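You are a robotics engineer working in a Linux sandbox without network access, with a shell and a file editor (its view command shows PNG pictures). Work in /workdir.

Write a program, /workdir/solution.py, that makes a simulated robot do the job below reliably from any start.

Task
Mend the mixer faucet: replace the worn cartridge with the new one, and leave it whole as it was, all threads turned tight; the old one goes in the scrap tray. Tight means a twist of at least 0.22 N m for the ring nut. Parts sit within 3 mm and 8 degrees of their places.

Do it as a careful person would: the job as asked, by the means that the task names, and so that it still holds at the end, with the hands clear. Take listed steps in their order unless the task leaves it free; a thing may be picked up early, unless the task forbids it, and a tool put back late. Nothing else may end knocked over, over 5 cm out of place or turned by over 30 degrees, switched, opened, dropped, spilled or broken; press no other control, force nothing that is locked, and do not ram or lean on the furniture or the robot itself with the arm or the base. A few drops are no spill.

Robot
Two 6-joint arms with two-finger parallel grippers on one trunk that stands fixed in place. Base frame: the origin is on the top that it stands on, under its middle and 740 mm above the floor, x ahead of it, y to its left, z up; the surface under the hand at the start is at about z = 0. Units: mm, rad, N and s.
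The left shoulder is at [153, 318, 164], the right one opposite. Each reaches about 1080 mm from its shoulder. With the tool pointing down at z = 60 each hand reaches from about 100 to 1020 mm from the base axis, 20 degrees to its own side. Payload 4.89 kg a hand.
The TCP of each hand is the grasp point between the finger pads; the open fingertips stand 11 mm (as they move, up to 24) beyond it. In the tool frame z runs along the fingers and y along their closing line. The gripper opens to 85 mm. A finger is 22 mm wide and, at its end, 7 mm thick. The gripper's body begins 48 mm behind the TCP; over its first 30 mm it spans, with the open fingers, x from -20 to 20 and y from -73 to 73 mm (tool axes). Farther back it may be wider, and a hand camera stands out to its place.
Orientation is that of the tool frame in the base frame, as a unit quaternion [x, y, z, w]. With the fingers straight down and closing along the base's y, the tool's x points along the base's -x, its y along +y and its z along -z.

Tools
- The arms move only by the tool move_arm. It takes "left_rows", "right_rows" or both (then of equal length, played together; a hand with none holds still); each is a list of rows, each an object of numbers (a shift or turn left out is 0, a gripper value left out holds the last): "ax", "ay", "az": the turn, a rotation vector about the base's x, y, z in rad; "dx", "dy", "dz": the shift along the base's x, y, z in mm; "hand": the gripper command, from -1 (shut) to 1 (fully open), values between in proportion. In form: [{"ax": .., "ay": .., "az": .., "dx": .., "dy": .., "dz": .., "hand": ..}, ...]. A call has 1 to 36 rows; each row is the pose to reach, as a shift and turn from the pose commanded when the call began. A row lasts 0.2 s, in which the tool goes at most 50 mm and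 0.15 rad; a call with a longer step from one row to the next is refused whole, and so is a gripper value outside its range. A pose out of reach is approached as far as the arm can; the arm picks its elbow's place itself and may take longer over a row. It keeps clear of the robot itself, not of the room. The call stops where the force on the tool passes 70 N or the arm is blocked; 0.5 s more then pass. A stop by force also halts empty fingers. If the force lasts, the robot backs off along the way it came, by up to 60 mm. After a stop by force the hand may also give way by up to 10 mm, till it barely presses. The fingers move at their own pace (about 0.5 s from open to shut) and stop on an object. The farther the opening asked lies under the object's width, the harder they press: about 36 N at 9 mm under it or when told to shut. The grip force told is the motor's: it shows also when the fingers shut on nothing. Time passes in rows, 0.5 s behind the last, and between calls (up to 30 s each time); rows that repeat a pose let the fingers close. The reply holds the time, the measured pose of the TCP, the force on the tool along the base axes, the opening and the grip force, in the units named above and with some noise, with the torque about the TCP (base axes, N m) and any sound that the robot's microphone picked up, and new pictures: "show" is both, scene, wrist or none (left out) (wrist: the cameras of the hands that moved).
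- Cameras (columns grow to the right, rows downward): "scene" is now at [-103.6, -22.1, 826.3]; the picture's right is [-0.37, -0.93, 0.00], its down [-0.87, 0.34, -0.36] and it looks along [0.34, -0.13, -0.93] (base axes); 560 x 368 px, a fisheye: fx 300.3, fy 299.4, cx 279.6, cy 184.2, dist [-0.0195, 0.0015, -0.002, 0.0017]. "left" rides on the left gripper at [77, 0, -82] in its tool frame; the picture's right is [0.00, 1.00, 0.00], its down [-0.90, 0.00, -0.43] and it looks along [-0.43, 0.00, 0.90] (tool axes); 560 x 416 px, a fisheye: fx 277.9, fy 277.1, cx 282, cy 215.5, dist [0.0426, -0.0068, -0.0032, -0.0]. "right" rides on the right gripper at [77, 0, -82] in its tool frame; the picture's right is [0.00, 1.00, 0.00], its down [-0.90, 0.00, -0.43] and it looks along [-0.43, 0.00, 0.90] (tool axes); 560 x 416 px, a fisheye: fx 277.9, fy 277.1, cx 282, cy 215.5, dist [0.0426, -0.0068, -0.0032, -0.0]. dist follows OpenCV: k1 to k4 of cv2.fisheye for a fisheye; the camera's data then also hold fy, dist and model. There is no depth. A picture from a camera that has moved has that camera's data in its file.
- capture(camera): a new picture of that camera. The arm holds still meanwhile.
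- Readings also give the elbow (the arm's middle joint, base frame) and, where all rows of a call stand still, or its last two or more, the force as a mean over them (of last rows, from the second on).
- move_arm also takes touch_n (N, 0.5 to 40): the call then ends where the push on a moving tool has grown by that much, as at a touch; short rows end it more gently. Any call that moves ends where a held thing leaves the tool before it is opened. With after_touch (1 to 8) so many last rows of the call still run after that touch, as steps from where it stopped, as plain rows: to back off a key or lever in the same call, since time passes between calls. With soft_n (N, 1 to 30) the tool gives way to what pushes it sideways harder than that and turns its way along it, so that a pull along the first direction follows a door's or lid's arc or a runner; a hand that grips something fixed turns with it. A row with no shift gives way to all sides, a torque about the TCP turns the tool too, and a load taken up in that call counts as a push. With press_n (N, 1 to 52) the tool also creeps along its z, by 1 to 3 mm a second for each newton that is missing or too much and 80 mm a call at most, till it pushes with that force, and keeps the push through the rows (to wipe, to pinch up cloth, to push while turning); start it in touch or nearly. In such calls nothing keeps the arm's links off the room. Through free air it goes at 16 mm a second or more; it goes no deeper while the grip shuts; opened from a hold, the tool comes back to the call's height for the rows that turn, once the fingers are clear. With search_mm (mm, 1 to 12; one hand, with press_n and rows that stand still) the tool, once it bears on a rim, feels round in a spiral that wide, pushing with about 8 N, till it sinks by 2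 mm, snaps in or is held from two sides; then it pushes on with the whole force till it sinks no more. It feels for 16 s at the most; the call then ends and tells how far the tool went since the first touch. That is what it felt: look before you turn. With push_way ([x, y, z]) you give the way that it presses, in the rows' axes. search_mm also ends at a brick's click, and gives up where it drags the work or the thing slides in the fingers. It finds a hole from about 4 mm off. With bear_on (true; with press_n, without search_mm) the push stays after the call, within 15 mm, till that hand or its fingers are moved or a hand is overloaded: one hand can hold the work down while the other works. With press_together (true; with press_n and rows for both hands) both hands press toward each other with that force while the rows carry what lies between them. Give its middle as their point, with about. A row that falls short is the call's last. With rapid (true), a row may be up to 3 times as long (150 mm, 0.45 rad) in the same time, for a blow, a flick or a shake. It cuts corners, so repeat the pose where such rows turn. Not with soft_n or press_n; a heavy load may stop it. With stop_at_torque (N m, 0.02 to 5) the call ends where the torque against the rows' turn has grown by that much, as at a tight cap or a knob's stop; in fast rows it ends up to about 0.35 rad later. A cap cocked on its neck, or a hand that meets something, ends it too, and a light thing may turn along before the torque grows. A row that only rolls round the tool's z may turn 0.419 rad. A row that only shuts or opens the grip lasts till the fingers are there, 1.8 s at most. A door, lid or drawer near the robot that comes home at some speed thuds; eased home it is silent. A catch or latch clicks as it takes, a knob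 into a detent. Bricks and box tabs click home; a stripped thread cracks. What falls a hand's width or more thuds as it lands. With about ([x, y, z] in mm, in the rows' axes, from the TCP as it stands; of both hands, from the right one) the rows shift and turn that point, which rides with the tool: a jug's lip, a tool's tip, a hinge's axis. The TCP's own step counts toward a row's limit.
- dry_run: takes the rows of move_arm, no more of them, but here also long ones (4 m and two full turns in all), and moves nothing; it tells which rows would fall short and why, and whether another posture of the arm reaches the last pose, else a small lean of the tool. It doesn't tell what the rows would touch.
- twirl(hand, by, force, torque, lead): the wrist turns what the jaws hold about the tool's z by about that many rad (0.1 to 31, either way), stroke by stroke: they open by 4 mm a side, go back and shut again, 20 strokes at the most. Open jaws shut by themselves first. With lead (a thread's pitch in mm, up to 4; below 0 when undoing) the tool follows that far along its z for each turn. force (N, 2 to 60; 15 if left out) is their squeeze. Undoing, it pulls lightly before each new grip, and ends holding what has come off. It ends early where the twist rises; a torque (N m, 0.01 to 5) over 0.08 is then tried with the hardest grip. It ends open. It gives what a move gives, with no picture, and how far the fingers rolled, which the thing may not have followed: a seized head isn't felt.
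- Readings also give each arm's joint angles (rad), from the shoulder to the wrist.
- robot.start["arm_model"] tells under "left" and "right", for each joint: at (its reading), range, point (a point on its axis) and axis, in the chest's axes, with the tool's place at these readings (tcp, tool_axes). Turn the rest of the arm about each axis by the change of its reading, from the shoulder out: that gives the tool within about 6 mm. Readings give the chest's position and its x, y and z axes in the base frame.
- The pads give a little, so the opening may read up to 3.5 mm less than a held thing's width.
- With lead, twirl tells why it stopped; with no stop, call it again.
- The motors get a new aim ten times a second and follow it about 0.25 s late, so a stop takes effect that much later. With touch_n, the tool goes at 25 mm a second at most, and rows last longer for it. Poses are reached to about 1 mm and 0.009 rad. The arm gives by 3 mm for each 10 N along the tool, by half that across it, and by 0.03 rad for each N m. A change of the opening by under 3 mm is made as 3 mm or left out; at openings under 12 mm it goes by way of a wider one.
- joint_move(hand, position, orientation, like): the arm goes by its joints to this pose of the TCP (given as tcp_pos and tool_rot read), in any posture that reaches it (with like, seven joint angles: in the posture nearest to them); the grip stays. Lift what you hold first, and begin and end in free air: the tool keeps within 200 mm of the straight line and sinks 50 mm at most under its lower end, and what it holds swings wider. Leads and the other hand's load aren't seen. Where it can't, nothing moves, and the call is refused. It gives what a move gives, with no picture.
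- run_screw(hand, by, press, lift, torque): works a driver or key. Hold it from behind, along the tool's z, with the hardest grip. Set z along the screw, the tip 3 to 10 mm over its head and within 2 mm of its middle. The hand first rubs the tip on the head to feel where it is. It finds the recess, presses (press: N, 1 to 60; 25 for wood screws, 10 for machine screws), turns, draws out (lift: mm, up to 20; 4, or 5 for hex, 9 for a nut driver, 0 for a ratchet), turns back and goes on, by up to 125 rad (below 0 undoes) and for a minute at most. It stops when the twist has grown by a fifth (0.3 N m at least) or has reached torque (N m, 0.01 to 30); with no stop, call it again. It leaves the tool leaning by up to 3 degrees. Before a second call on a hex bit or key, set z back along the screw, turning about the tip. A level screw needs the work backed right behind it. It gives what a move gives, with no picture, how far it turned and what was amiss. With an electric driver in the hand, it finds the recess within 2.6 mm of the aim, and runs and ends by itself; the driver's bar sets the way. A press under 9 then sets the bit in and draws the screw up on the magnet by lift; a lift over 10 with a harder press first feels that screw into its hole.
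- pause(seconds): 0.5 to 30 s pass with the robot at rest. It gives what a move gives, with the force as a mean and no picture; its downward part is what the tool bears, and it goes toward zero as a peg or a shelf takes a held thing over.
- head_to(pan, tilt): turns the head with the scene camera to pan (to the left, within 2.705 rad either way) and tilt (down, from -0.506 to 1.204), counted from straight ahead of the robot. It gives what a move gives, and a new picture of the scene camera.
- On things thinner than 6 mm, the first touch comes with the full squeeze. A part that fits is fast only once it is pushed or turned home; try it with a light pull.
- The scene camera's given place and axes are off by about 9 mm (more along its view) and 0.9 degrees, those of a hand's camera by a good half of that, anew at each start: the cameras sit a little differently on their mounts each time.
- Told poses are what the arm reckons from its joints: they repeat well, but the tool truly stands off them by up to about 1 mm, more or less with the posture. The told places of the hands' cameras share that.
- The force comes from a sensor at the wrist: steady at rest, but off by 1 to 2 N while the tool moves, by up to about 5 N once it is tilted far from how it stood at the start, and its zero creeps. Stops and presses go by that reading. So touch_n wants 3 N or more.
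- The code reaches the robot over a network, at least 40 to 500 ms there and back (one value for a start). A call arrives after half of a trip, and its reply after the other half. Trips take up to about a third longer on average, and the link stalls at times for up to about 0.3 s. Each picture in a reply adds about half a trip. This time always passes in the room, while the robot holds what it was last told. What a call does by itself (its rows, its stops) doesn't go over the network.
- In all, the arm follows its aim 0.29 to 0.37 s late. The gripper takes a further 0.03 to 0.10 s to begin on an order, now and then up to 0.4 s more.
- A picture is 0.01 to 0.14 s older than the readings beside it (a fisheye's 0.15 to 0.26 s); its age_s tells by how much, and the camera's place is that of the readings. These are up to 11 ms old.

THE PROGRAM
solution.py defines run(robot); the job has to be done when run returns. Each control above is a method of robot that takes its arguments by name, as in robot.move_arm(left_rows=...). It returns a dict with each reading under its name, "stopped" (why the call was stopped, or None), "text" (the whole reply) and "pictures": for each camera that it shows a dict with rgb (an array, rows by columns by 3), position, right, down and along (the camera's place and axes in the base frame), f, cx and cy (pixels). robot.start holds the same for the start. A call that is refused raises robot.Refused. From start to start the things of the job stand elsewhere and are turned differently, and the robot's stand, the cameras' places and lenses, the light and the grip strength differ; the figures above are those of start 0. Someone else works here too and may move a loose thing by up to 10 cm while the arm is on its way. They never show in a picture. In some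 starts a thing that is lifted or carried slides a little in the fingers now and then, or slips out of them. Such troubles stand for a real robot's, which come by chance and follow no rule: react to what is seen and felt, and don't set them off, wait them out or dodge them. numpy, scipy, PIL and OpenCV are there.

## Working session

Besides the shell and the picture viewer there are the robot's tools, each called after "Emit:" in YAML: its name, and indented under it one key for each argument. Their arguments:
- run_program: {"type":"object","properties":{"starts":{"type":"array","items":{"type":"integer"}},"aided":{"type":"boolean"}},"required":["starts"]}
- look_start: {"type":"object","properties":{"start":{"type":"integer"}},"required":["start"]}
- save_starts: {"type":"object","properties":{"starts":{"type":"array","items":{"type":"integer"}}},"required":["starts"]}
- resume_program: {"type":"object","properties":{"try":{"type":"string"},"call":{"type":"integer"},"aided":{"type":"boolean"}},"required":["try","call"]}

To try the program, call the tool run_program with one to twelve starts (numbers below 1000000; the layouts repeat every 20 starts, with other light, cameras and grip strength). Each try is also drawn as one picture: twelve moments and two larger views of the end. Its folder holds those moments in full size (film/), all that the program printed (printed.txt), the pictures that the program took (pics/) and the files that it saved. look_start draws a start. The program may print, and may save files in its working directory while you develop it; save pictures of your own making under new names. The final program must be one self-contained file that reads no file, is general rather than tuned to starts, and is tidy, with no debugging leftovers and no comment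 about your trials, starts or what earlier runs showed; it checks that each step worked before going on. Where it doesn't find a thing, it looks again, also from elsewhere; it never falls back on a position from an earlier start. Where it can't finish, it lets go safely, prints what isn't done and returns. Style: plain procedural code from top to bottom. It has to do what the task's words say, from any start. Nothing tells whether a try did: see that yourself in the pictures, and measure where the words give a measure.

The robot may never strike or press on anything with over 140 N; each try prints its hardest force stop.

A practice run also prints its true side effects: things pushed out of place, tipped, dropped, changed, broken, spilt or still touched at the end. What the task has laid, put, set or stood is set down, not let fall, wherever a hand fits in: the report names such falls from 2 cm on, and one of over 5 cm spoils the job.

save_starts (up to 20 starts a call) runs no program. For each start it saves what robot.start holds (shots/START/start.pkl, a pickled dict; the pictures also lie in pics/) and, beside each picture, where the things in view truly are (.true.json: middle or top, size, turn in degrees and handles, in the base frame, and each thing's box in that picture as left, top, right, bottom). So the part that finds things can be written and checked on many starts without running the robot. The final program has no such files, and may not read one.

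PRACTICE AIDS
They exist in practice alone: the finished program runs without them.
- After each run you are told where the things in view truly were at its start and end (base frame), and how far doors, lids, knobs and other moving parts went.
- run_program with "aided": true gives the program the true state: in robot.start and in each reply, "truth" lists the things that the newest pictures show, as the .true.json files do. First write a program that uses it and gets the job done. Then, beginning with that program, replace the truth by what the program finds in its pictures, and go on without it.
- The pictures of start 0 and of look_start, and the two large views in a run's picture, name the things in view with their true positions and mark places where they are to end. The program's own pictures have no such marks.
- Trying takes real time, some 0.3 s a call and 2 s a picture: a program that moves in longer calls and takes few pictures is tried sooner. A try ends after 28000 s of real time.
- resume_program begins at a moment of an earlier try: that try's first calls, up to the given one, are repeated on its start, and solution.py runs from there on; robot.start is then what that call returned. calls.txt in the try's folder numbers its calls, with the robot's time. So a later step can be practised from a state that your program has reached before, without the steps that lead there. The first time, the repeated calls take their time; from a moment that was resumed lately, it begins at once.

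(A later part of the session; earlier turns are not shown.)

View /workdir/tmp/a.png

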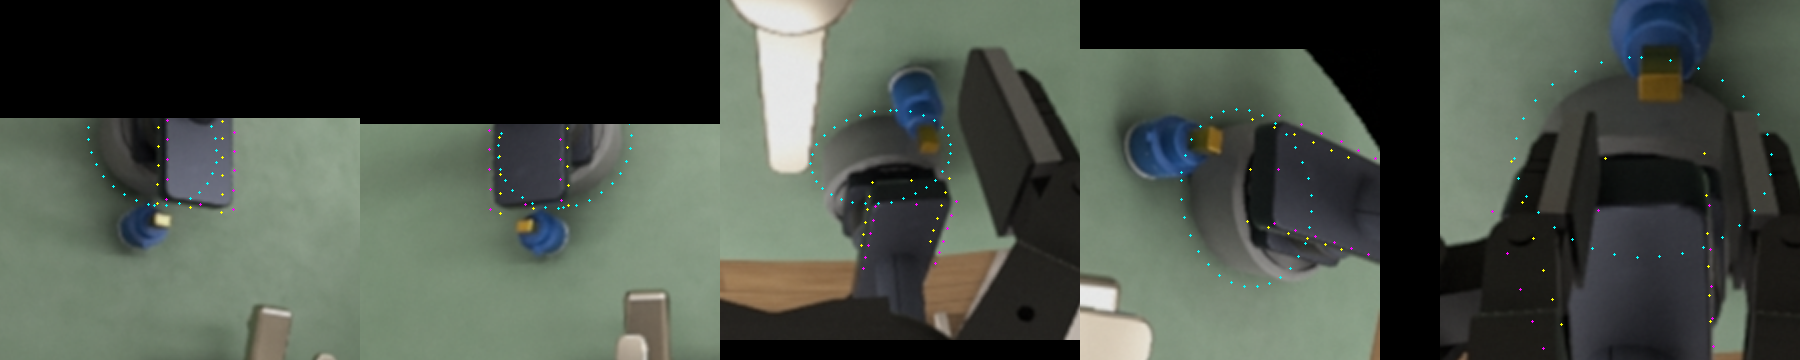

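```bash
cd /workdir && ls && cat src/const.py src/base.py
```

```text
__pycache__
build.sh
e1.py
e10.py
e11.py
e12.py
e2.py
e3.py
e4.py
e5.py
e6.py
e7.py
e8.py
e9.py
ed.py
lib.py
mk.sh
mont.py
old
pics
recal.py
runs
shots
shots.py
solution.py
src
start0
t1.py
t10.py
t11.py
t12.py
t13.py
t14.py
t15.py
t16.py
t17.py
t2.py
t3.py
t4.py
t5.py
t6.py
t7.py
t8.py
t9.py
tmp
viz.py
"""Changes the cartridge of a mixer faucet. Lengths are in mm, angles in rad, forces in N, torques in N m.

The right hand does the work; the left one only helps to turn a fallen lever over.
A pose of the right hand is x, y, z, yaw and tilt, where the tilt is about the line along which the fingers close.
"""
import math
from collections import namedtuple
from functools import lru_cache

import cv2
import numpy as np
from scipy import ndimage
from scipy.optimize import least_squares
from scipy.spatial import cKDTree
from scipy.spatial.transform import Rotation

# The robot.
DOWN = Rotation.from_quat([0.0, 1.0, 0.0, 0.0])
ARM_GIVE = np.array([0.15, 0.15, 0.3])
WRIST_OFFSET = 127.0
WRIST_RANGE = 2.9
STROKE = 5.2
FINGERTIP_ROW = 255
HAND_BALLS = [(0, -48, -66, 24), (0, 48, -66, 24), (0, 0, -100, 42), (0, 0, -170, 50), (77, 0, -90, 28)]
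WRIST_BALLS = [(0, 0, -242, 55), (100, 0, -242, 55), (100, -WRIST_OFFSET, -242, 60)]

# Where the hands go.
HOVER_Z = 120.0
CARRY_Z = 235.0
TALL = 270.0
LOOKOUT_Z = 420.0
LOOKOUTS = [(440, -200, 0), (240, -170, 0), (240, 130, 0), (480, 150, math.pi), (620, -100, 0), (300, -280, math.pi),
            (240, 170, math.pi)]
LEFT_PARKING = [(480, 600, 450), (300, 790, 450), (-20, 790, 450)]
LEFT_WAITING = (650, 300, 470)
HANDOVER = (540, -150, 450)
TIPPING_TILTS = (-math.pi / 6, math.pi / 3)

# The faucet in its own frame: the origin is on the table under its axis, the spout points along -x.
BOARD_SIZE = (120.0, 170.0)
BOARD_TOP = 18.0
SCREWS = np.array([[45.0, 70.0, 19.8], [45.0, -70.0, 19.8], [-45.0, -70.0, 19.8], [-45.0, 70.0, 19.8]])
SPOUT_TOP = 88.0
FAUCET_TOP = 170.0
DOTS = np.array([[-0.8, 7.0, FAUCET_TOP], [-0.8, -7.0, FAUCET_TOP]])
THREAD_PITCH = 1.5
TIGHT_TORQUE = 0.42
TRAY_SIZE = (100.0, 140.0)
TRAY_FLOOR = 4.0
TRAY_RIM = 22.0

# A part's shape is an outline (radius, height) that is turned about its axis, and boxes (x from, x to, half width,
# z from, z to); each band and box has a material. The stances are the ways in which it can rest on the table.
Shape = namedtuple("Shape", "outline boxes materials stances")
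CARTRIDGE_OUTLINE = [(0, 0), (17.5, 0), (17.5, 3), (17.5, 8), (17.5, 37), (12, 37), (12, 53), (0, 53)]
CARTRIDGE_BOXES = [(-6, 6, 4.5, 53, 72), (-2.3, 2.3, 20, 30, 34)]
SHAPES = {
    "lever": Shape([(0, 0), (23, 0), (23, 24.7), (0, 24.7)], [(-98, -60, 9.8, 16, 23), (-60, -20, 11.2, 16, 23)],
                   ["chrome"] * 5, ["upright", "inverted", "left side", "right side"]),
    "dome": Shape([(25, 0), (27, 0), (27, 22), (16.5, 38), (14, 38), (25, 21), (25, 0)], [],
                  ["chrome"] * 6, ["upright", "inverted", "lying"]),
    "ring nut": Shape([(21, 0), (24, 0), (24, 16.4), (12.5, 16.4), (12.5, 13), (21, 13), (21, 0)], [],
                      ["brass"] * 6, ["upright", "inverted", "lying"]),
    "worn cartridge": Shape(CARTRIDGE_OUTLINE, CARTRIDGE_BOXES, ["beige"] * 7 + [None, "beige"], ["upright", "lying"]),
    "new cartridge": Shape(CARTRIDGE_OUTLINE, CARTRIDGE_BOXES, ["blue", "blue", None] + ["blue"] * 4 + ["brass", "blue"],
                           ["upright", "lying"]),
}
STANCES = {stance: Rotation.from_euler("xy", angles, degrees=True) for stance, angles in {
    "upright": (0, 0), "lying": (0, -90), "inverted": (180, 0), "left side": (90, -8), "right side": (-90, -8)}.items()}

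# How a part goes on the faucet: its foot's height when seated and when it first meets the faucet, the height over its
# foot at which it is held and its width there, the opening with which the fingertips bear on its top, the height
# over the seat above which it is caught on an edge, and the forces that guide it in and that push it home.
Fit = namedtuple("Fit", "seat entry hold width probe caught guide home")
FITS = {
    "lever": Fit(seat=145.3, entry=162, hold=12.5, width=45.5, probe=0, caught=7, guide=10, home=25),
    "dome": Fit(seat=105.0, entry=162, hold=12.5, width=53.6, probe=27, caught=14, guide=12, home=46),
    "ring nut": Fit(seat=112.6, entry=162, hold=12.0, width=47.4, probe=32, caught=12, guide=5, home=0),
    "worn cartridge": Fit(seat=90.0, entry=127, hold=49.0, width=23.9, probe=0, caught=15, guide=15, home=0),
    "new cartridge": Fit(seat=90.0, entry=127, hold=65.0, width=10.5, probe=0, caught=15, guide=15, home=25),
}

# A part at rest: x and y of its middle, the height of what it rests on, its yaw and its stance.
Thing = namedtuple("Thing", "name x y floor yaw stance")
# The hand on a thing: the hand's yaw and tilt, the place on the part's axis that it holds and the width there.
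Grip = namedtuple("Grip", "thing yaw tilt hold width")

STATE = {}


class Mishap(Exception):
    """A step did not work."""


# ---------------------------------------------------------------- the hands' motions

def command(name, **arguments):
    try:
        reply = getattr(STATE["robot"], name)(**arguments)
    except STATE["robot"].Refused as refusal:
        raise Mishap("the robot refused a move (%s)" % refusal) from refusal
    if "right_tcp_pos" in reply:
        STATE["reply"] = reply
    return reply


def reading(name, hand="right"):
    return np.array(STATE["reply"][hand + "_" + name], float)


def orientation(yaw, tilt):
    return Rotation.from_euler("ZY", [yaw, tilt]) * DOWN


def near_angle(angle, reference, period=2 * math.pi):
    return angle + period * round((reference - angle) / period)


def here():
    """The measured pose of the right hand. The yaw counts whole turns of the wrist."""
    axes = Rotation.from_quat(reading("tool_rot")).as_matrix()
    joints = reading("joint angles")
    yaw = near_angle(math.atan2(-axes[0, 1], axes[1, 1]), joints[0] - joints[6])
    tilt = math.atan2(-(axes[0, 2] * math.cos(yaw) + axes[1, 2] * math.sin(yaw)), -axes[2, 2])
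    return np.array([*reading("tcp_pos"), yaw, tilt])


def at_height(pose, z):
    return np.array([pose[0], pose[1], z, pose[3], pose[4]])


def arm_base(hand):
    start = STATE["robot"].start
    return np.add(start["arm_model"][hand]["point"][0][:2], start["chest position"][:2])


def wrist_middle(place):
    """The yaw at which the wrist is in the middle of its range, with the hand over this place."""
    x, y = place[:2] - arm_base("right")
    return math.atan2(y, x) - math.asin(min(1.0, WRIST_OFFSET / math.hypot(x, y)))


def hand_yaws(place, yaw=0.0, period=math.pi / 12):
    """The yaws, a period apart, that the wrist allows over this place; the nearest to its present one first."""
    middle, present = wrist_middle(place), here()[3]
    yaws = near_angle(yaw, middle, period) + period * np.arange(-12, 13)
    allowed = (np.abs(yaws - middle) < min(WRIST_RANGE, 2.0 + period / 2)) | (yaws == yaws[12])
    return sorted(yaws[allowed], key=lambda value: abs(value - present))


def row(shift=(0, 0, 0), turn=(0, 0, 0), opening=None):
    values = dict(zip(("dx", "dy", "dz", "ax", "ay", "az"), map(float, (*shift, *turn))))
    if opening is not None:
        values["hand"] = float(np.clip(opening / 42.5 - 1, -1, 1))
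    return values


def steps_through(waypoints, step, turn_step):
    poses = [here()]
    for point in waypoints:
        first, change = poses[-1], np.subtract(point, poses[-1])
        count = math.ceil(max(np.linalg.norm(change[:3]) / step, np.linalg.norm(change[3:]) / turn_step) - 0.02)
        poses += [first + change * k / count for k in range(1, count + 1)]
    return poses[1:] + [np.array(waypoints[-1], float)]


def rows_through(poses, opening=None):
    origin, back = reading("tcp_pos"), Rotation.from_quat(reading("tool_rot")).inv()
    rows, last = [], np.zeros(3)
    for pose in poses:
        turn = (orientation(pose[3], pose[4]) * back).as_rotvec()
        other = turn * (1 - 2 * math.pi / max(np.linalg.norm(turn), 1e-9))
        last = turn if np.linalg.norm(turn - last) <= np.linalg.norm(other - last) else other
        rows.append(row(pose[:3] - origin, last, opening))
    return rows


def move(*waypoints, opening=None, step=40.0, **options):
    """Goes through these poses in straight lines; False if the hand was stopped or fell short."""
    poses = steps_through(waypoints, step, 0.125)
    while poses:
        count = 36 if len(poses) <= 36 else 30
        reply = command("move_arm", right_rows=rows_through(poses[:count], opening), **options)
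        if reply["stopped"] or "out of reach" in reply["text"]:
            return False
        poses = poses[count:]
    return True


def reachable(*waypoints):
    return "fall short" not in command("dry_run", right_rows=rows_through(steps_through(waypoints, 400.0, 1.0)))["text"]


def route(goal):
    """Up, across and down, over anything tall; the hand turns in the middle part of the way."""
    start = here()
    passes_tall = cKDTree(STATE["tall"][:, :2]).query(np.linspace(start[:2], goal[:2], 9)[2:-2])[0].min() < 70
    level = max(TALL + 80 if passes_tall and math.dist(start[:2], goal[:2]) > 150 else CARRY_Z, start[2], goal[2])
    first, last = at_height(start, level), at_height(goal, level)
    early, late = first.copy(), last.copy()
    early[:2] += (last[:2] - first[:2]) / 3
    late[:2] -= (last[:2] - first[:2]) / 3
    for pose in (early, late):
        pose[3] = np.clip(pose[3], wrist_middle(pose) - WRIST_RANGE, wrist_middle(pose) + WRIST_RANGE)
    return [first, early, late, last, np.array(goal, float)]


def travel(goal, opening=None):
    if not move(*route(goal), opening=opening):
        raise Mishap("the hand was stopped on its way, or lost what it held")


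def rise(z):
    """Goes straight up to this height, also where losing touch with a part ends the first call."""
    for _ in range(2):
        if here()[2] < z - 3:
            move(at_height(here(), z))


def descend(z, touch=6.0):
    """Goes straight down to this height; False if it met something on the way."""
    return move(at_height(here(), z), step=5.0, touch_n=touch)


def nudge(shift):
    command("move_arm", right_rows=[row(shift)] * 2)


def ease():
    """Lets the arm's aim follow the force on the hand, so that it no longer pushes."""
    force = reading("contact_force")
    if np.linalg.norm(force) > 3:
        nudge(force * ARM_GIVE)


def press(force, **options):
    command("move_arm", right_rows=[row()] * 10, press_n=force, **options)


def push(force):
    """Bears down with this force by aiming as much lower as the arm gives."""
    for _ in range(4):
        missing = force - reading("contact_force")[2]
        if missing > 3:
            move(at_height(here(), here()[2] - missing * ARM_GIVE[2]), step=1.5)


def roll(angle, climb=0.0, step=0.15, **options):
    count = max(1, math.ceil(abs(angle) / step))
    rows = [row((0, 0, climb * k / count), (0, 0, angle * k / count)) for k in range(1, count + 1)]
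    return not command("move_arm", right_rows=rows, **options)["stopped"]


def set_fingers(opening):
    command("move_arm", right_rows=[row(opening=opening)])


def spread(width):
    return min(width + 22, 80)


def holds(width, hand="right"):
    return abs(reading("opening", hand) - width) < 2.7


def squeeze(width):
    """Grips a thing of this width; False if the fingers find something else."""
    set_fingers(width - 10)
    ease()
    return holds(width)


def finger_reach(opening):
    """How far the fingertips stand beyond the TCP."""
    return math.sqrt(57.15 ** 2 - (opening / 2 - 5.6) ** 2) - 32.7


def pose_around(point, yaw, tilt, width):
    """The hand's pose with the fingertips 10 mm beyond this point."""
    return np.array([*(point - orientation(yaw, tilt).apply([0, 0, finger_reach(width) - 10])), yaw, tilt])


def move_left(place, rotation=DOWN, opening=None):
    shift = place - reading("tcp_pos", "left")
    turn = (rotation * Rotation.from_quat(reading("tool_rot", "left")).inv()).as_rotvec()
    count = math.ceil(max(np.linalg.norm(shift) / 45, np.linalg.norm(turn) / 0.135, 1))
    rows = [row(shift * k / count, turn * k / count, opening) for k in (*range(1, count + 1), count)]
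    if command("move_arm", left_rows=rows)["stopped"]:
        raise Mishap("the left hand was stopped, or lost what it held")


def park_left_hand():
    for place in [(*reading("tcp_pos", "left")[:2], LEFT_PARKING[0][2]), *LEFT_PARKING]:
        move_left(place)
```

```bash
cd /workdir && cat src/vis.py src/shape.py src/room.py
```

```text
# ---------------------------------------------------------------- pictures

def make_view(picture):
    """A picture with its camera's pose, and its colours as log ratios of red and blue to green."""
    rgb = cv2.GaussianBlur(np.asarray(picture["rgb"], np.float32), (0, 0), 0.6) + 4
    colour = np.dstack([np.log(rgb[..., 0] / rgb[..., 1]), np.log(rgb[..., 2] / rgb[..., 1]), np.log(rgb.mean(2))])
    axes = np.array([picture["right"], picture["down"], picture["along"]], float).T
    return {"colour": colour, "axes": Rotation.from_matrix(axes), "place": np.array(picture["position"], float),
            "focal": np.array([picture["f"], picture["fy"]]), "centre": np.array([picture["cx"], picture["cy"]]),
            "dist": np.array(picture["dist"], float)}


def camera_pose(view, mount=None):
    mount = STATE["mount"] if mount is None else mount
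    return view["place"] + view["axes"].apply(mount[:3]), view["axes"] * Rotation.from_rotvec(mount[3:])


def project(view, points, mount=None):
    place, axes = camera_pose(view, mount)
    local = (np.asarray(points, float) - place) @ axes.as_matrix()
    radius = np.hypot(local[..., 0], local[..., 1]) + 1e-9
    angle = np.arctan2(radius, local[..., 2])
    bent = angle * np.polyval([*view["dist"][::-1], 1.0], np.minimum(angle, 1.3) ** 2)
    return view["centre"] + view["focal"] * local[..., :2] * (bent / radius)[..., None]


def sample(view, points):
    """Red, blue and brightness at these points, each counted from the table's; zero where the picture ends."""
    pixels = project(view, points).astype(np.float32)
    flat = pixels if pixels.ndim == 3 else pixels.reshape(1, -1, 2)
    values = cv2.remap(view["colour"], flat[..., 0], flat[..., 1], cv2.INTER_LINEAR, borderMode=cv2.BORDER_REPLICATE)
    height, width = view["colour"].shape[:2]
    inside = (pixels > 0).all(-1) & (pixels[..., 0] < width - 1) & (pixels[..., 1] < height - 1)
    values = values.reshape(pixels.shape[:-1] + (3,)) - STATE["table colour"]
    values[~inside] = (0.0, 0.0, -3.0)
    return values


def grid(centre, half, cell, z):
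    steps = np.arange(-half, half + cell / 2, cell)
    x, y = np.meshgrid(centre[0] + steps, centre[1] + steps, indexing="ij")
    return np.dstack([x, y, np.full_like(x, z)])


def turned(points, yaw):
    return np.asarray(points, float) @ Rotation.from_euler("z", yaw).as_matrix().T


def ramp(values, low, high):
    return np.clip((values - low) / (high - low), 0, 1).astype(np.float32)


def likeness(colour, kind):
    """How much each sample looks like a material, from 0 to 1."""
    red, blue, light = colour[..., 0], colour[..., 1], colour[..., 2]
    lit = ramp(light, -1.35, -1.05)
    if kind == "table":
        return lit * ramp(np.hypot(red, blue), 0.16, 0.10) * ramp(light, 0.75, 0.6)
    if kind == "wood":
        return lit * ramp(red - blue, 0.35, 0.5) * ramp(red, 0.8, 0.65) * ramp(blue, -0.6, -0.45)
    if kind == "tray":
        return lit * ramp(red, 0.5, 0.7) * ramp(blue, -0.3, -0.15)
    if kind == "blue":
        return lit * ramp(blue - red, 0.25, 0.5) * ramp(blue, 0.2, 0.35)
    if kind == "chrome":
        return lit * ramp(red, 0.08, 0.16) * ramp(red, 0.5, 0.4) * ramp(blue, -0.12, -0.04) * ramp(blue, 0.35, 0.25)
    if kind == "beige":
        return lit * ramp(red, 0.1, 0.18) * ramp(red, 0.6, 0.5) * ramp(blue, -0.25, -0.17) * ramp(blue, 0.13, 0.07)
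    glare = ramp(light, 0.28, 0.4) * ramp(blue, 0.14, 0.08)
    return lit * ramp(red + 0.35 * blue, 0.32, 0.24) * np.maximum(ramp(blue, -0.2, -0.4), glare)


def table_colour(views):
    """The commonest colour on the top in front of the robot."""
    STATE["table colour"] = np.zeros(3, np.float32)
    values = np.concatenate([sample(view, grid((320, -100), 240, 6, 0)).reshape(-1, 3) for view in views])
    values = values[values[:, 2] > 3.5]
    counts, red, blue = np.histogram2d(values[:, 0], values[:, 1], 100, [[-1, 1], [-1, 1]])
    i, j = np.unravel_index(ndimage.gaussian_filter(counts, 1).argmax(), counts.shape)
    return np.median(values[np.hypot(values[:, 0] - red[i], values[:, 1] - blue[j]) < 0.08], axis=0)


def best_rectangle(inside, outside, points, size):
    """Score, centre and yaw of the rectangle that `inside` fills and `outside` borders; its short side is along yaw."""
    cell = points[1, 0, 0] - points[0, 0, 0]
    patch = grid((0, 0), cell * math.ceil((math.hypot(*size) / 2 + 25) / cell), cell, 0)
    best = (-1.0, None, None)
    for yaw in np.radians(np.arange(-90, 90, 3)):
        edge = (np.abs(turned(patch, -yaw)[..., :2]) - np.array(size) / 2).max(-1)
        fill, border = ramp(edge, cell / 2, -cell / 2), ((edge > 0) & (edge < 14)).astype(np.float32)
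        score = (cv2.filter2D(inside, -1, fill / fill.sum() - 0.5 * border / border.sum())
                 * cv2.filter2D(outside, -1, border / border.sum()))
        index = np.unravel_index(score.argmax(), score.shape)
        if score[index] > best[0]:
            best = (float(score[index]), points[index][:2], yaw)
    return best


def spots(values, points, radius, count=1):
    """The strongest round spots of this radius in a map, as (contrast, place)."""
    cell = points[1, 0, 0] - points[0, 0, 0]
    core = cv2.GaussianBlur(values, (0, 0), 0.45 * radius / cell)
    reach = round(1.75 * radius / cell)
    ring = np.zeros((2 * reach + 1,) * 2, np.uint8)
    cv2.circle(ring, (reach, reach), reach, 1)
    contrast = core - cv2.dilate(cv2.GaussianBlur(values, (0, 0), 0.25 * radius / cell), ring)
    found = []
    for _ in range(count):
        index = np.unravel_index(contrast.argmax(), contrast.shape)
        strength, place = float(contrast[index]), points[index]
        for _ in range(3):
            distance = np.linalg.norm(points - place, axis=-1)
            rim = np.median(values[(distance > 1.4 * radius) & (distance < 2 * radius)])
            weight = ramp(values, rim + 0.3 * max(strength, 0.01), rim + 0.7 * max(strength, 0.01))
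            weight = weight * (distance < 1.4 * radius) + 1e-9 * (distance < cell)
            place = (points * weight[..., None]).sum((0, 1)) / weight.sum()
        contrast[np.linalg.norm(points - points[index], axis=-1) < 2 * radius] = -9
        found.append((strength, place))
    return found


def find_dots(view, centre, z, reach):
    """The places of the red and the blue dot on the lever's head, or None."""
    points = grid(centre, reach + 16, 0.5, z)
    colour = sample(view, points)
    warmth = np.ascontiguousarray(colour[..., 0] - colour[..., 1])
    pairs = [(min(a, b), red, blue) for a, red in spots(np.ascontiguousarray(colour[..., 0]), points, 3.0, 3)
             for b, blue in spots(-warmth, points, 3.0, 3)
             if min(a, b) > 0.12 and abs(np.linalg.norm(red - blue) - math.dist(*DOTS)) < 2.5]
    return max(pairs, key=lambda pair: pair[0])[1:] if pairs else None


def dots_yaw(dots):
    """The yaw of a lever with its dots at these places."""
    across = dots[0] - dots[1]
    return math.atan2(-across[0], across[1])


def find_board(views):
    points = grid((330, 0), 480, 4, BOARD_TOP)
    colours = [sample(view, points) for view in views]
    wood = np.max([likeness(colour, "wood") for colour in colours], axis=0)
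    table = np.max([likeness(colour, "table") for colour in colours], axis=0)
    score, centre, yaw = best_rectangle(wood * (1 - table), table, points, BOARD_SIZE)
    return np.array([*centre, yaw]) if score > 0.3 else None


def board_marks(view, faucet):
    """Pixels of the board's screws (0 to 3) and of the lever's dots (4, 5), as far as they show."""
    marks = {}
    for k, screw in enumerate(turned(SCREWS, faucet[2])):
        points = grid(faucet[:2] + screw[:2], 22, 0.5, screw[2])
        colour = sample(view, points)
        strength, place = spots(np.ascontiguousarray(colour[..., 1] - colour[..., 0]), points, 4.5)[0]
        if strength > 0.15:
            marks[k] = project(view, place)
    dots = find_dots(view, faucet[:2], FAUCET_TOP, 25)
    if dots is not None:
        marks[4], marks[5] = project(view, dots[0]), project(view, dots[1])
    return marks


def fit_faucet(views, faucet):
    """The camera's error on its mount and the faucet's x, y and yaw, from its marks seen from several sides."""
    marks = [board_marks(view, faucet) for view in views]

    def misfit(values):
        points = turned([*SCREWS, *(DOTS + values[9:])], values[8]) + [values[6], values[7], 0]
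        errors = [project(view, points[k], values[:6]) - pixel
                  for view, seen in zip(views, marks) for k, pixel in seen.items()]
        return np.concatenate([*errors, values[:3] / 30, values[3:6] / 0.04, values[9:] / 2])

    if sum(map(len, marks)) < 9:
        raise Mishap("the faucet was not seen well enough")
    fit = least_squares(misfit, [0] * 6 + [*faucet, 0, 0, 0], loss="soft_l1", f_scale=0.5, x_scale="jac")
    if np.median(np.abs(fit.fun[:-9])) > 1:
        raise Mishap("the pictures of the faucet do not agree")
    return fit.x[:6], fit.x[6:9]


def find_tray(views):
    points = grid((330, -50), 450, 3, 14)
    colours = [sample(view, points) for view in views]
    red = np.max([likeness(colour, "tray") for colour in colours], axis=0)
    score, centre, yaw = best_rectangle(red, 1 - red, points, TRAY_SIZE)
    return np.array([*centre, yaw]) if score > 0.45 else None


# ---------------------------------------------------------------- the parts' shapes

@lru_cache
def faces(name):
    """The part's surface as quadrangles, and the material of each."""
    shape = SHAPES[name]
    ring = np.array([[math.cos(angle), math.sin(angle), 0] for angle in np.linspace(0, 2 * math.pi, 33)])
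    circles = [radius * ring + [0, 0, z] for radius, z in shape.outline]
    bands = [np.stack([low[:-1], low[1:], high[1:], high[:-1]], axis=1) for low, high in zip(circles, circles[1:])]
    for x0, x1, half, z0, z1 in shape.boxes:
        low, high = (np.array([[x0, -half, z], [x1, -half, z], [x1, half, z], [x0, half, z]], float) for z in (z0, z1))
        sides = np.stack([low, np.roll(low, -1, 0), np.roll(high, -1, 0), high], axis=1)
        bands.append(np.concatenate([sides, [low[::-1], high]]))
    return np.concatenate(bands), np.repeat(shape.materials, [len(band) for band in bands])


def height_of(name):
    return faces(name)[0][..., 2].max()


def diameter_of(name):
    return 2 * max(radius for radius, _ in SHAPES[name].outline)


def is_round(thing):
    return thing.stance != "lying" and thing.name not in ("lever", "new cartridge")


def in_room(thing, points):
    """Points of the part's own frame in the base frame."""
    stance, middle = STANCES[thing.stance].as_matrix(), [0, 0, height_of(thing.name) / 2]
    lowest = ((faces(thing.name)[0] - middle) @ stance.T)[..., 2].min()
    return turned(np.subtract(points, middle) @ stance.T, thing.yaw) + [thing.x, thing.y, thing.floor - lowest]


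def floor_at(place):
    """The height of what a thing at this place rests on: the board, the tray or the table."""
    for pose, size, top in ((STATE["faucet"], BOARD_SIZE, BOARD_TOP), (STATE["tray"], TRAY_SIZE, TRAY_FLOOR)):
        offset = turned([place[0] - pose[0], place[1] - pose[1], 0], -pose[2])
        if (2 * np.abs(offset[:2]) < size).all():
            return top
    return 0.0


def draw(view, thing, kinds, half, cell, z):
    """The part as this view would show it on the plane z: 0 background, 1 unknown, from 2 on the kinds of material.

    Metal that mirrors the table is unknown.
    """
    quads, materials = in_room(thing, faces(thing.name)[0]), faces(thing.name)[1]
    eye = camera_pose(view)[0]
    rays = quads.mean(1) - eye
    distances = np.linalg.norm(rays, axis=1)
    normals = np.cross(quads[:, 2] - quads[:, 0], quads[:, 3] - quads[:, 1])
    facing = (rays * normals).sum(1) / (normals ** 2).sum(1)
    mirrors_table = (rays[:, 2] - 2 * normals[:, 2] * facing) / distances < -0.5
    labels = np.ones(len(quads), int)
    for k, kind in enumerate(kinds):
        labels[(materials == kind) & ~(mirrors_table & (kind in ("chrome", "brass")))] = k + 2
    flat = eye[:2] + (quads - eye)[..., :2] * (z - eye[2]) / (quads - eye)[..., 2:]
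    corners = np.round((flat - [thing.x, thing.y] + half)[..., ::-1] * 16 / cell).astype(np.int32)
    image = np.zeros((round(2 * half / cell) + 1,) * 2, np.uint8)
    for k in np.argsort(-distances):
        if facing[k] < 0:
            cv2.fillConvexPoly(image, corners[k], int(labels[k]), cv2.LINE_8, 4)
    return image


def fit_shape(view, thing, turns, reach, cell):
    """Turns the part by each of these angles and slides it over the picture; gives the best (score, thing)."""
    kinds = list(dict.fromkeys(kind for kind in SHAPES[thing.name].materials if kind))
    half, z = 120 if thing.name == "lever" else 64, thing.floor + 20
    colour = sample(view, grid((thing.x, thing.y), half + reach, cell, z))
    maps = [likeness(colour, kind) for kind in kinds]
    best = (-1.0, thing)
    for turn in turns:
        trial = thing._replace(yaw=thing.yaw + turn)
        labels = draw(view, trial, kinds, half, cell, z)
        scores, weights = [], []
        for k, values in enumerate(maps):
            inside = labels == k + 2
            distance = cv2.distanceTransform(np.uint8(~inside), cv2.DIST_L2, 3) * cell
            border = np.select([inside, labels == 1, distance < 4, distance < 14], [0, 0.15, 2, 0.5])
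            hits, spill = (cv2.matchTemplate(values, np.float32(mask), cv2.TM_CCORR) for mask in (inside, border))
            scores.append(hits / (inside.sum() + spill + 1))
            weights.append(math.sqrt(inside.sum() + 1))
        score = np.average(scores, axis=0, weights=weights)
        i, j = np.unravel_index(score.argmax(), score.shape)
        if score[i, j] > best[0]:
            best = (float(score[i, j]), trial._replace(x=thing.x + i * cell - reach, y=thing.y + j * cell - reach))
    return best


def recognise(view, name, place):
    """The best (score, thing) for this part within a few cm of the place."""
    found = []
    for stance in SHAPES[name].stances:
        thing = Thing(name, place[0], place[1], floor_at(place), 0.0, stance)
        turns = np.zeros(1) if is_round(thing) else np.arange(-15, 15) * math.pi / 15
        thing = fit_shape(view, thing, turns, 50 if name == "lever" else 30, 2.0)[1]
        thing = thing._replace(floor=floor_at((thing.x, thing.y)))
        if name == "new cartridge" and stance == "upright":
            thing = fit_shape(view, thing, turns[8:23], 4, 0.5)[1]
        found.append(fit_shape(view, thing, turns[np.abs(turns) < 0.7] / 5, 6, 1.0))
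    thing = max(found, key=lambda pair: pair[0])[1]
    score, thing = fit_shape(view, thing, [0] if is_round(thing) else np.arange(-2, 3) * 0.012, 2, 0.5)
    if name == "lever" and thing.stance in ("upright", "inverted"):
        dots = find_dots(view, (thing.x, thing.y), thing.floor + height_of(name), 6)
        if dots is None:
            return score, thing._replace(stance="inverted")
        x, y, _ = np.mean(dots, axis=0) - turned(DOTS.mean(0), thing.yaw)
        return score, thing._replace(x=x, y=y, stance="upright")
    return score, thing


# ---------------------------------------------------------------- room on the table

def block(x_range, y_range, top, pose):
    """Columns (x, y, top) that fill a rectangle given in the frame of a thing at pose (x, y, yaw)."""
    x, y = np.meshgrid(*(np.linspace(*span, math.ceil((span[1] - span[0]) / 10) + 1) for span in (x_range, y_range)))
    return turned(np.c_[x.ravel(), y.ravel(), np.full(x.size, top)], pose[2]) + [pose[0], pose[1], 0]


def part_columns(thing):
    points = in_room(thing._replace(x=0, y=0, yaw=0), faces(thing.name)[0]).reshape(-1, 3)
    low, high = points.min(0), points.max(0)
    return block((low[0] + 4, high[0] - 4), (low[1] + 4, high[1] - 4), high[2] + 4, (thing.x, thing.y, thing.yaw))


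def known_columns(skip=None):
    """The board, the faucet, the tray's rim and the loose parts."""
    faucet, (board_x, board_y), (tray_x, tray_y) = STATE["faucet"], np.divide(BOARD_SIZE, 2), np.divide(TRAY_SIZE, 2)
    columns = [block((-board_x, board_x), (-board_y, board_y), BOARD_TOP, faucet),
               block((-24, 24), (-24, 24), FAUCET_TOP, faucet),
               block((-115, 0), (-15, 15), SPOUT_TOP if "lever" in STATE["loose"] else FAUCET_TOP, faucet)]
    for side in (-1, 1):
        columns += [block((side * tray_x, side * tray_x), (-tray_y, tray_y), TRAY_RIM, STATE["tray"]),
                    block((-tray_x, tray_x), (side * tray_y, side * tray_y), TRAY_RIM, STATE["tray"])]
    return np.concatenate(columns + [part_columns(thing) for name, thing in STATE["loose"].items() if name != skip])


def tall_columns(views):
    """Whatever is not bare table in any view, and does not belong to the job, counts as tall."""
    points = grid((350, -50), 520, 5, 0)
    colours = [sample(view, points) for view in views]
    bare = np.max([likeness(colour, kind) for colour in colours for kind in ("table", "tray", "blue")], axis=0) > 0.5
    taken = points[::2, ::2][ndimage.binary_opening(~bare, iterations=2)[::2, ::2]]
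    return taken[cKDTree(known_columns()[:, :2]).query(taken[:, :2])[0] > 25] + [0, 0, TALL]


def all_columns(skip):
    return np.concatenate([known_columns(skip), STATE["tall"]])


def clearance(pose, opening, columns, more_balls=()):
    """The least distance between the columns and the hand at this pose, taken as balls (x, y, z, radius)."""
    fingers = [(0, side * (opening / 2 + out), z, radius) for side in (-1, 1)
               for out, z, radius in ((2, 12, 10), (8, -12, 13), (16, -36, 16))]
    balls = np.array([*fingers, *HAND_BALLS, *more_balls])
    offsets = (orientation(pose[3], pose[4]).apply(balls[:, :3]) + pose[:3])[:, None] - columns[None]
    offsets[..., 2] = np.maximum(offsets[..., 2], 0)
    return (np.linalg.norm(offsets, axis=-1).min(1) - balls[:, 3]).min()


def best_pose(poses, opening, name):
    """The index of the first pose among those with the most room that the arm can reach; upright ones count more."""
    columns = all_columns(name)
    rooms = [min(clearance(pose, opening, columns), 15.0) for pose in poses]
    for k in sorted(range(len(poses)), key=lambda k: -round((rooms[k] - 30 * abs(poses[k][4])) / 5)):
        if rooms[k] > -12 and reachable(*route(poses[k])):
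            return k
    raise Mishap("the hand has no room at the " + name)


def free_spots(thing):
    """Places where this part can rest with room for the hand around it; roomy ones near the faucet come first."""
    faucet = STATE["faucet"]
    places = grid((420, -130), 300, 10, 0).reshape(-1, 3)[:, :2]
    reach = np.linalg.norm(places - arm_base("right"), axis=1)
    places = places[(reach > 300) & (reach < 720) & (places[:, 0] > 180)]
    places = places[[floor_at(place) == 0 for place in places]]
    outline = part_columns(thing._replace(x=0, y=0, yaw=faucet[2]))[:, :2]
    columns = np.concatenate([all_columns(thing.name), *STATE["taken"]])
    room = np.full(len(places), 70.0)
    for low, high, margin in ((0, 50, 0), (50, math.inf, 35)):
        tree = cKDTree(columns[(columns[:, 2] >= low) & (columns[:, 2] < high), :2])
        room = np.minimum(room, tree.query(places[:, None] + outline[None])[0].min(1) - margin)
    order = np.argsort(0.1 * np.linalg.norm(places - faucet[:2], axis=1) - room)
    if room.max() < 20:
        raise Mishap("there is no free room for the " + thing.name)
    return places[order[room[order] >= 20]]
```

```bash
cd /workdir && cat src/look.py src/dev.py
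```

```text
# ---------------------------------------------------------------- looking

def look():
    return make_view(command("capture", camera="right")["pictures"]["right"])


def look_from(pose):
    travel(pose, opening=None if STATE["grip"] else 85)
    return look()


def lookout_views():
    """Pictures from high over the table, one after the other."""
    for x, y, yaw in LOOKOUTS:
        if reachable(*route((x, y, LOOKOUT_Z, yaw, 0))):
            yield look_from((x, y, LOOKOUT_Z, yaw, 0))


def survey():
    """Finds the faucet, the tray and the free room, and works out how the hand camera sits on its mount."""
    views = []
    for view in lookout_views():
        views.append(view)
        if len(views) >= 3:
            STATE["table colour"] = table_colour(views)
            faucet = find_board(views)
            if faucet is not None and find_tray(views) is not None:
                break
    else:
        raise Mishap("the faucet or the tray was not found")
    close = [look_from((faucet[0], faucet[1] + aside, 240, yaw, 0)) for yaw, aside in ((math.pi, 0), (math.pi / 2, 50), (0, 0))]
    for view in close:
        dots = find_dots(view, faucet[:2], FAUCET_TOP, 25)
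        if dots is not None:
            faucet[2] = near_angle(faucet[2], dots_yaw(dots), math.pi)
    for group in (close, close + views):
        STATE["mount"], faucet = fit_faucet(group, faucet)
    STATE["faucet"], STATE["tray"] = faucet, find_tray(views)
    STATE["tall"] = tall_columns(views + close)
    note("faucet", faucet, STATE["tray"], STATE["mount"])
    locate("new cartridge", views)


def sightings(view, name, centre, reach):
    """(score, thing) for whatever looks like this part around the centre and is no other known thing, best first."""
    points = grid(centre, reach, 4, 20)
    values = likeness(sample(view, points), SHAPES[name].materials[0])
    values[project(view, points)[..., 1] > FINGERTIP_ROW] = 0
    eye, columns = camera_pose(view)[0], all_columns(name)
    columns = columns[columns[:, 2] > TRAY_RIM]
    hidden = np.zeros(values.shape, np.uint8)
    for share in np.linspace(0, 1, 25):
        heights = np.minimum(share * columns[:, 2:], eye[2] - 40)
        places = eye[:2] + (columns[:, :2] - eye[:2]) * (eye[2] - 20) / (eye[2] - heights)
        cells = np.round((places - points[0, 0, :2]) / 4).astype(int)
        hidden[tuple(cells[((cells >= 0) & (cells < len(values))).all(1)].T)] = 1
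    values[cv2.dilate(hidden, np.ones((5, 5))) > 0] = 0
    blobs = cv2.GaussianBlur(cv2.morphologyEx(values, cv2.MORPH_OPEN, np.ones((2, 2))), (0, 0), 4)
    peaks = (blobs > 0.12) & (blobs == ndimage.maximum_filter(blobs, 13))
    found = [recognise(view, name, place) for place in points[peaks][np.argsort(-blobs[peaks])[:5]]]
    return sorted(found, key=lambda pair: -pair[0])


def sight(name, place):
    """Looks from where the hand is and notes how the part rests; False if it is not near this place."""
    found = sightings(look(), name, place, 100)
    note("sight", name, [(score, *thing[1:]) for score, thing in found[:2]])
    if found and found[0][0] > 0.5:
        STATE["loose"][name] = found[0][1]
        return True
    return False


def inspect(name, place):
    """Looks closely at a place, with the camera on the side away from the faucet; False if the part is not there."""
    place, faucet = np.array(place[:2]), STATE["faucet"][:2]
    ways = [(yaw, np.array([math.cos(yaw), math.sin(yaw)])) for yaw in hand_yaws(place, period=math.pi / 4)]
    ways.sort(key=lambda way: -min(math.dist(place - 77 * way[1], faucet), 150))
    poses = [np.array([*(place - back * way), 200, yaw, 0]) for back in (0, 80) for yaw, way in ways]
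    try:
        pose = poses[best_pose(poses, 85, name)]
    except Mishap:
        return False
    travel(pose, opening=85)
    return sight(name, place)


def locate(name, views=()):
    """Finds a loose part: where it was seen last, else in these views, else from the lookouts."""
    last = STATE["loose"].pop(name, None)
    if last and inspect(name, (last.x, last.y)):
        return
    for group in (views, lookout_views()):
        for view in group:
            for score, thing in sightings(view, name, (380, -50), 480)[:2]:
                note("candidate", name, score, thing[1:])
                if score > 0.35 and inspect(name, (thing.x, thing.y)):
                    return
    raise Mishap("the %s was not found" % name)


def locate_tray():
    """Looks whether the tray still stands where it stood, else finds it again."""
    x, y, _ = STATE["tray"]
    for group in ([look_from((x, y, 330, hand_yaws((x, y))[0], 0))], lookout_views()):
        for view in group:
            tray = find_tray([view])
            if tray is not None:
                STATE["tray"] = tray
                return
    raise Mishap("the tray was not found")


# ================================================================ development only
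import pickle as _pickle
_LOG = open("log.txt", "w")
_DEV = {"n": 0, "truth": {}, "shots": [], "new": {}}
_command = command


def _fmt(value):
    if isinstance(value, (np.ndarray, list, tuple)):
        return "[" + " ".join(_fmt(v) for v in value) + "]"
    if isinstance(value, (float, np.floating)):
        return "%.2f" % value
    return str(value)


def note(*values):
    _LOG.write("## " + " ".join(_fmt(v) for v in values) + "\n")
    _LOG.flush()


def command(name, **arguments):
    import sys
    reply = _command(name, **arguments)
    _DEV["n"] += 1
    frame, names = sys._getframe(1), []
    while frame and len(names) < 4 and frame.f_code.co_name not in ("run", "attempt"):
        names.append(frame.f_code.co_name)
        frame = frame.f_back
    line = "%d %s" % (_DEV["n"], ">".join(names[::-1]))
    if "right_tcp_pos" in reply:
        pose = here()
        extra = [l[:170] for l in reply["text"].split("\n")
                 if not l.startswith(("time", "left_", "right_", "chest", "head pan", "left joints", "right joints", "stops so far"))]
        if "left_rows" in arguments:
            extra.append("LEFT %s op%s F%s" % (reply["left_tcp_pos"], reply["left_opening"], reply["left_contact_force"]))
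        line += " t=%.1f %s y%.1f t%.1f F%s Tz%.2f op%.1f %s" % (
            reply["time"], reply["right_tcp_pos"], math.degrees(pose[3]), math.degrees(pose[4]),
            reply["right_contact_force"], reply["right_torque"][2], reply["right_opening"], extra or "")
    elif name == "dry_run":
        line += " " + reply["text"][:120]
    if name == "capture":
        _DEV["new"] = {o["name"]: o for o in reply.get("truth", [])}
        _DEV["truth"].update(_DEV["new"])
        _DEV["shots"].append({"call": _DEV["n"], "by": names, "truth": _DEV["new"], "pose": here(),
                              "opening": float(reading("opening")), "loose": {k: tuple(v) for k, v in STATE["loose"].items()},
                              "tray": STATE.get("tray")})
        line += " TRUTH " + "; ".join("%s %s %s/%s" % (o["name"].split()[0][:4] + o["name"].split()[-1][:4], o["centre"], o["yaw"], o["tilt"])
                                for o in _DEV["new"].values() if "centre" in o and o["name"] != "leaflet")
        _pickle.dump({"shots": _DEV["shots"], "state": {k: v for k, v in STATE.items() if k not in ("robot", "reply", "loose", "grip")}},
                     open("dev.pkl", "wb"))
    _LOG.write(line + "\n")
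    _LOG.flush()
    return reply
```

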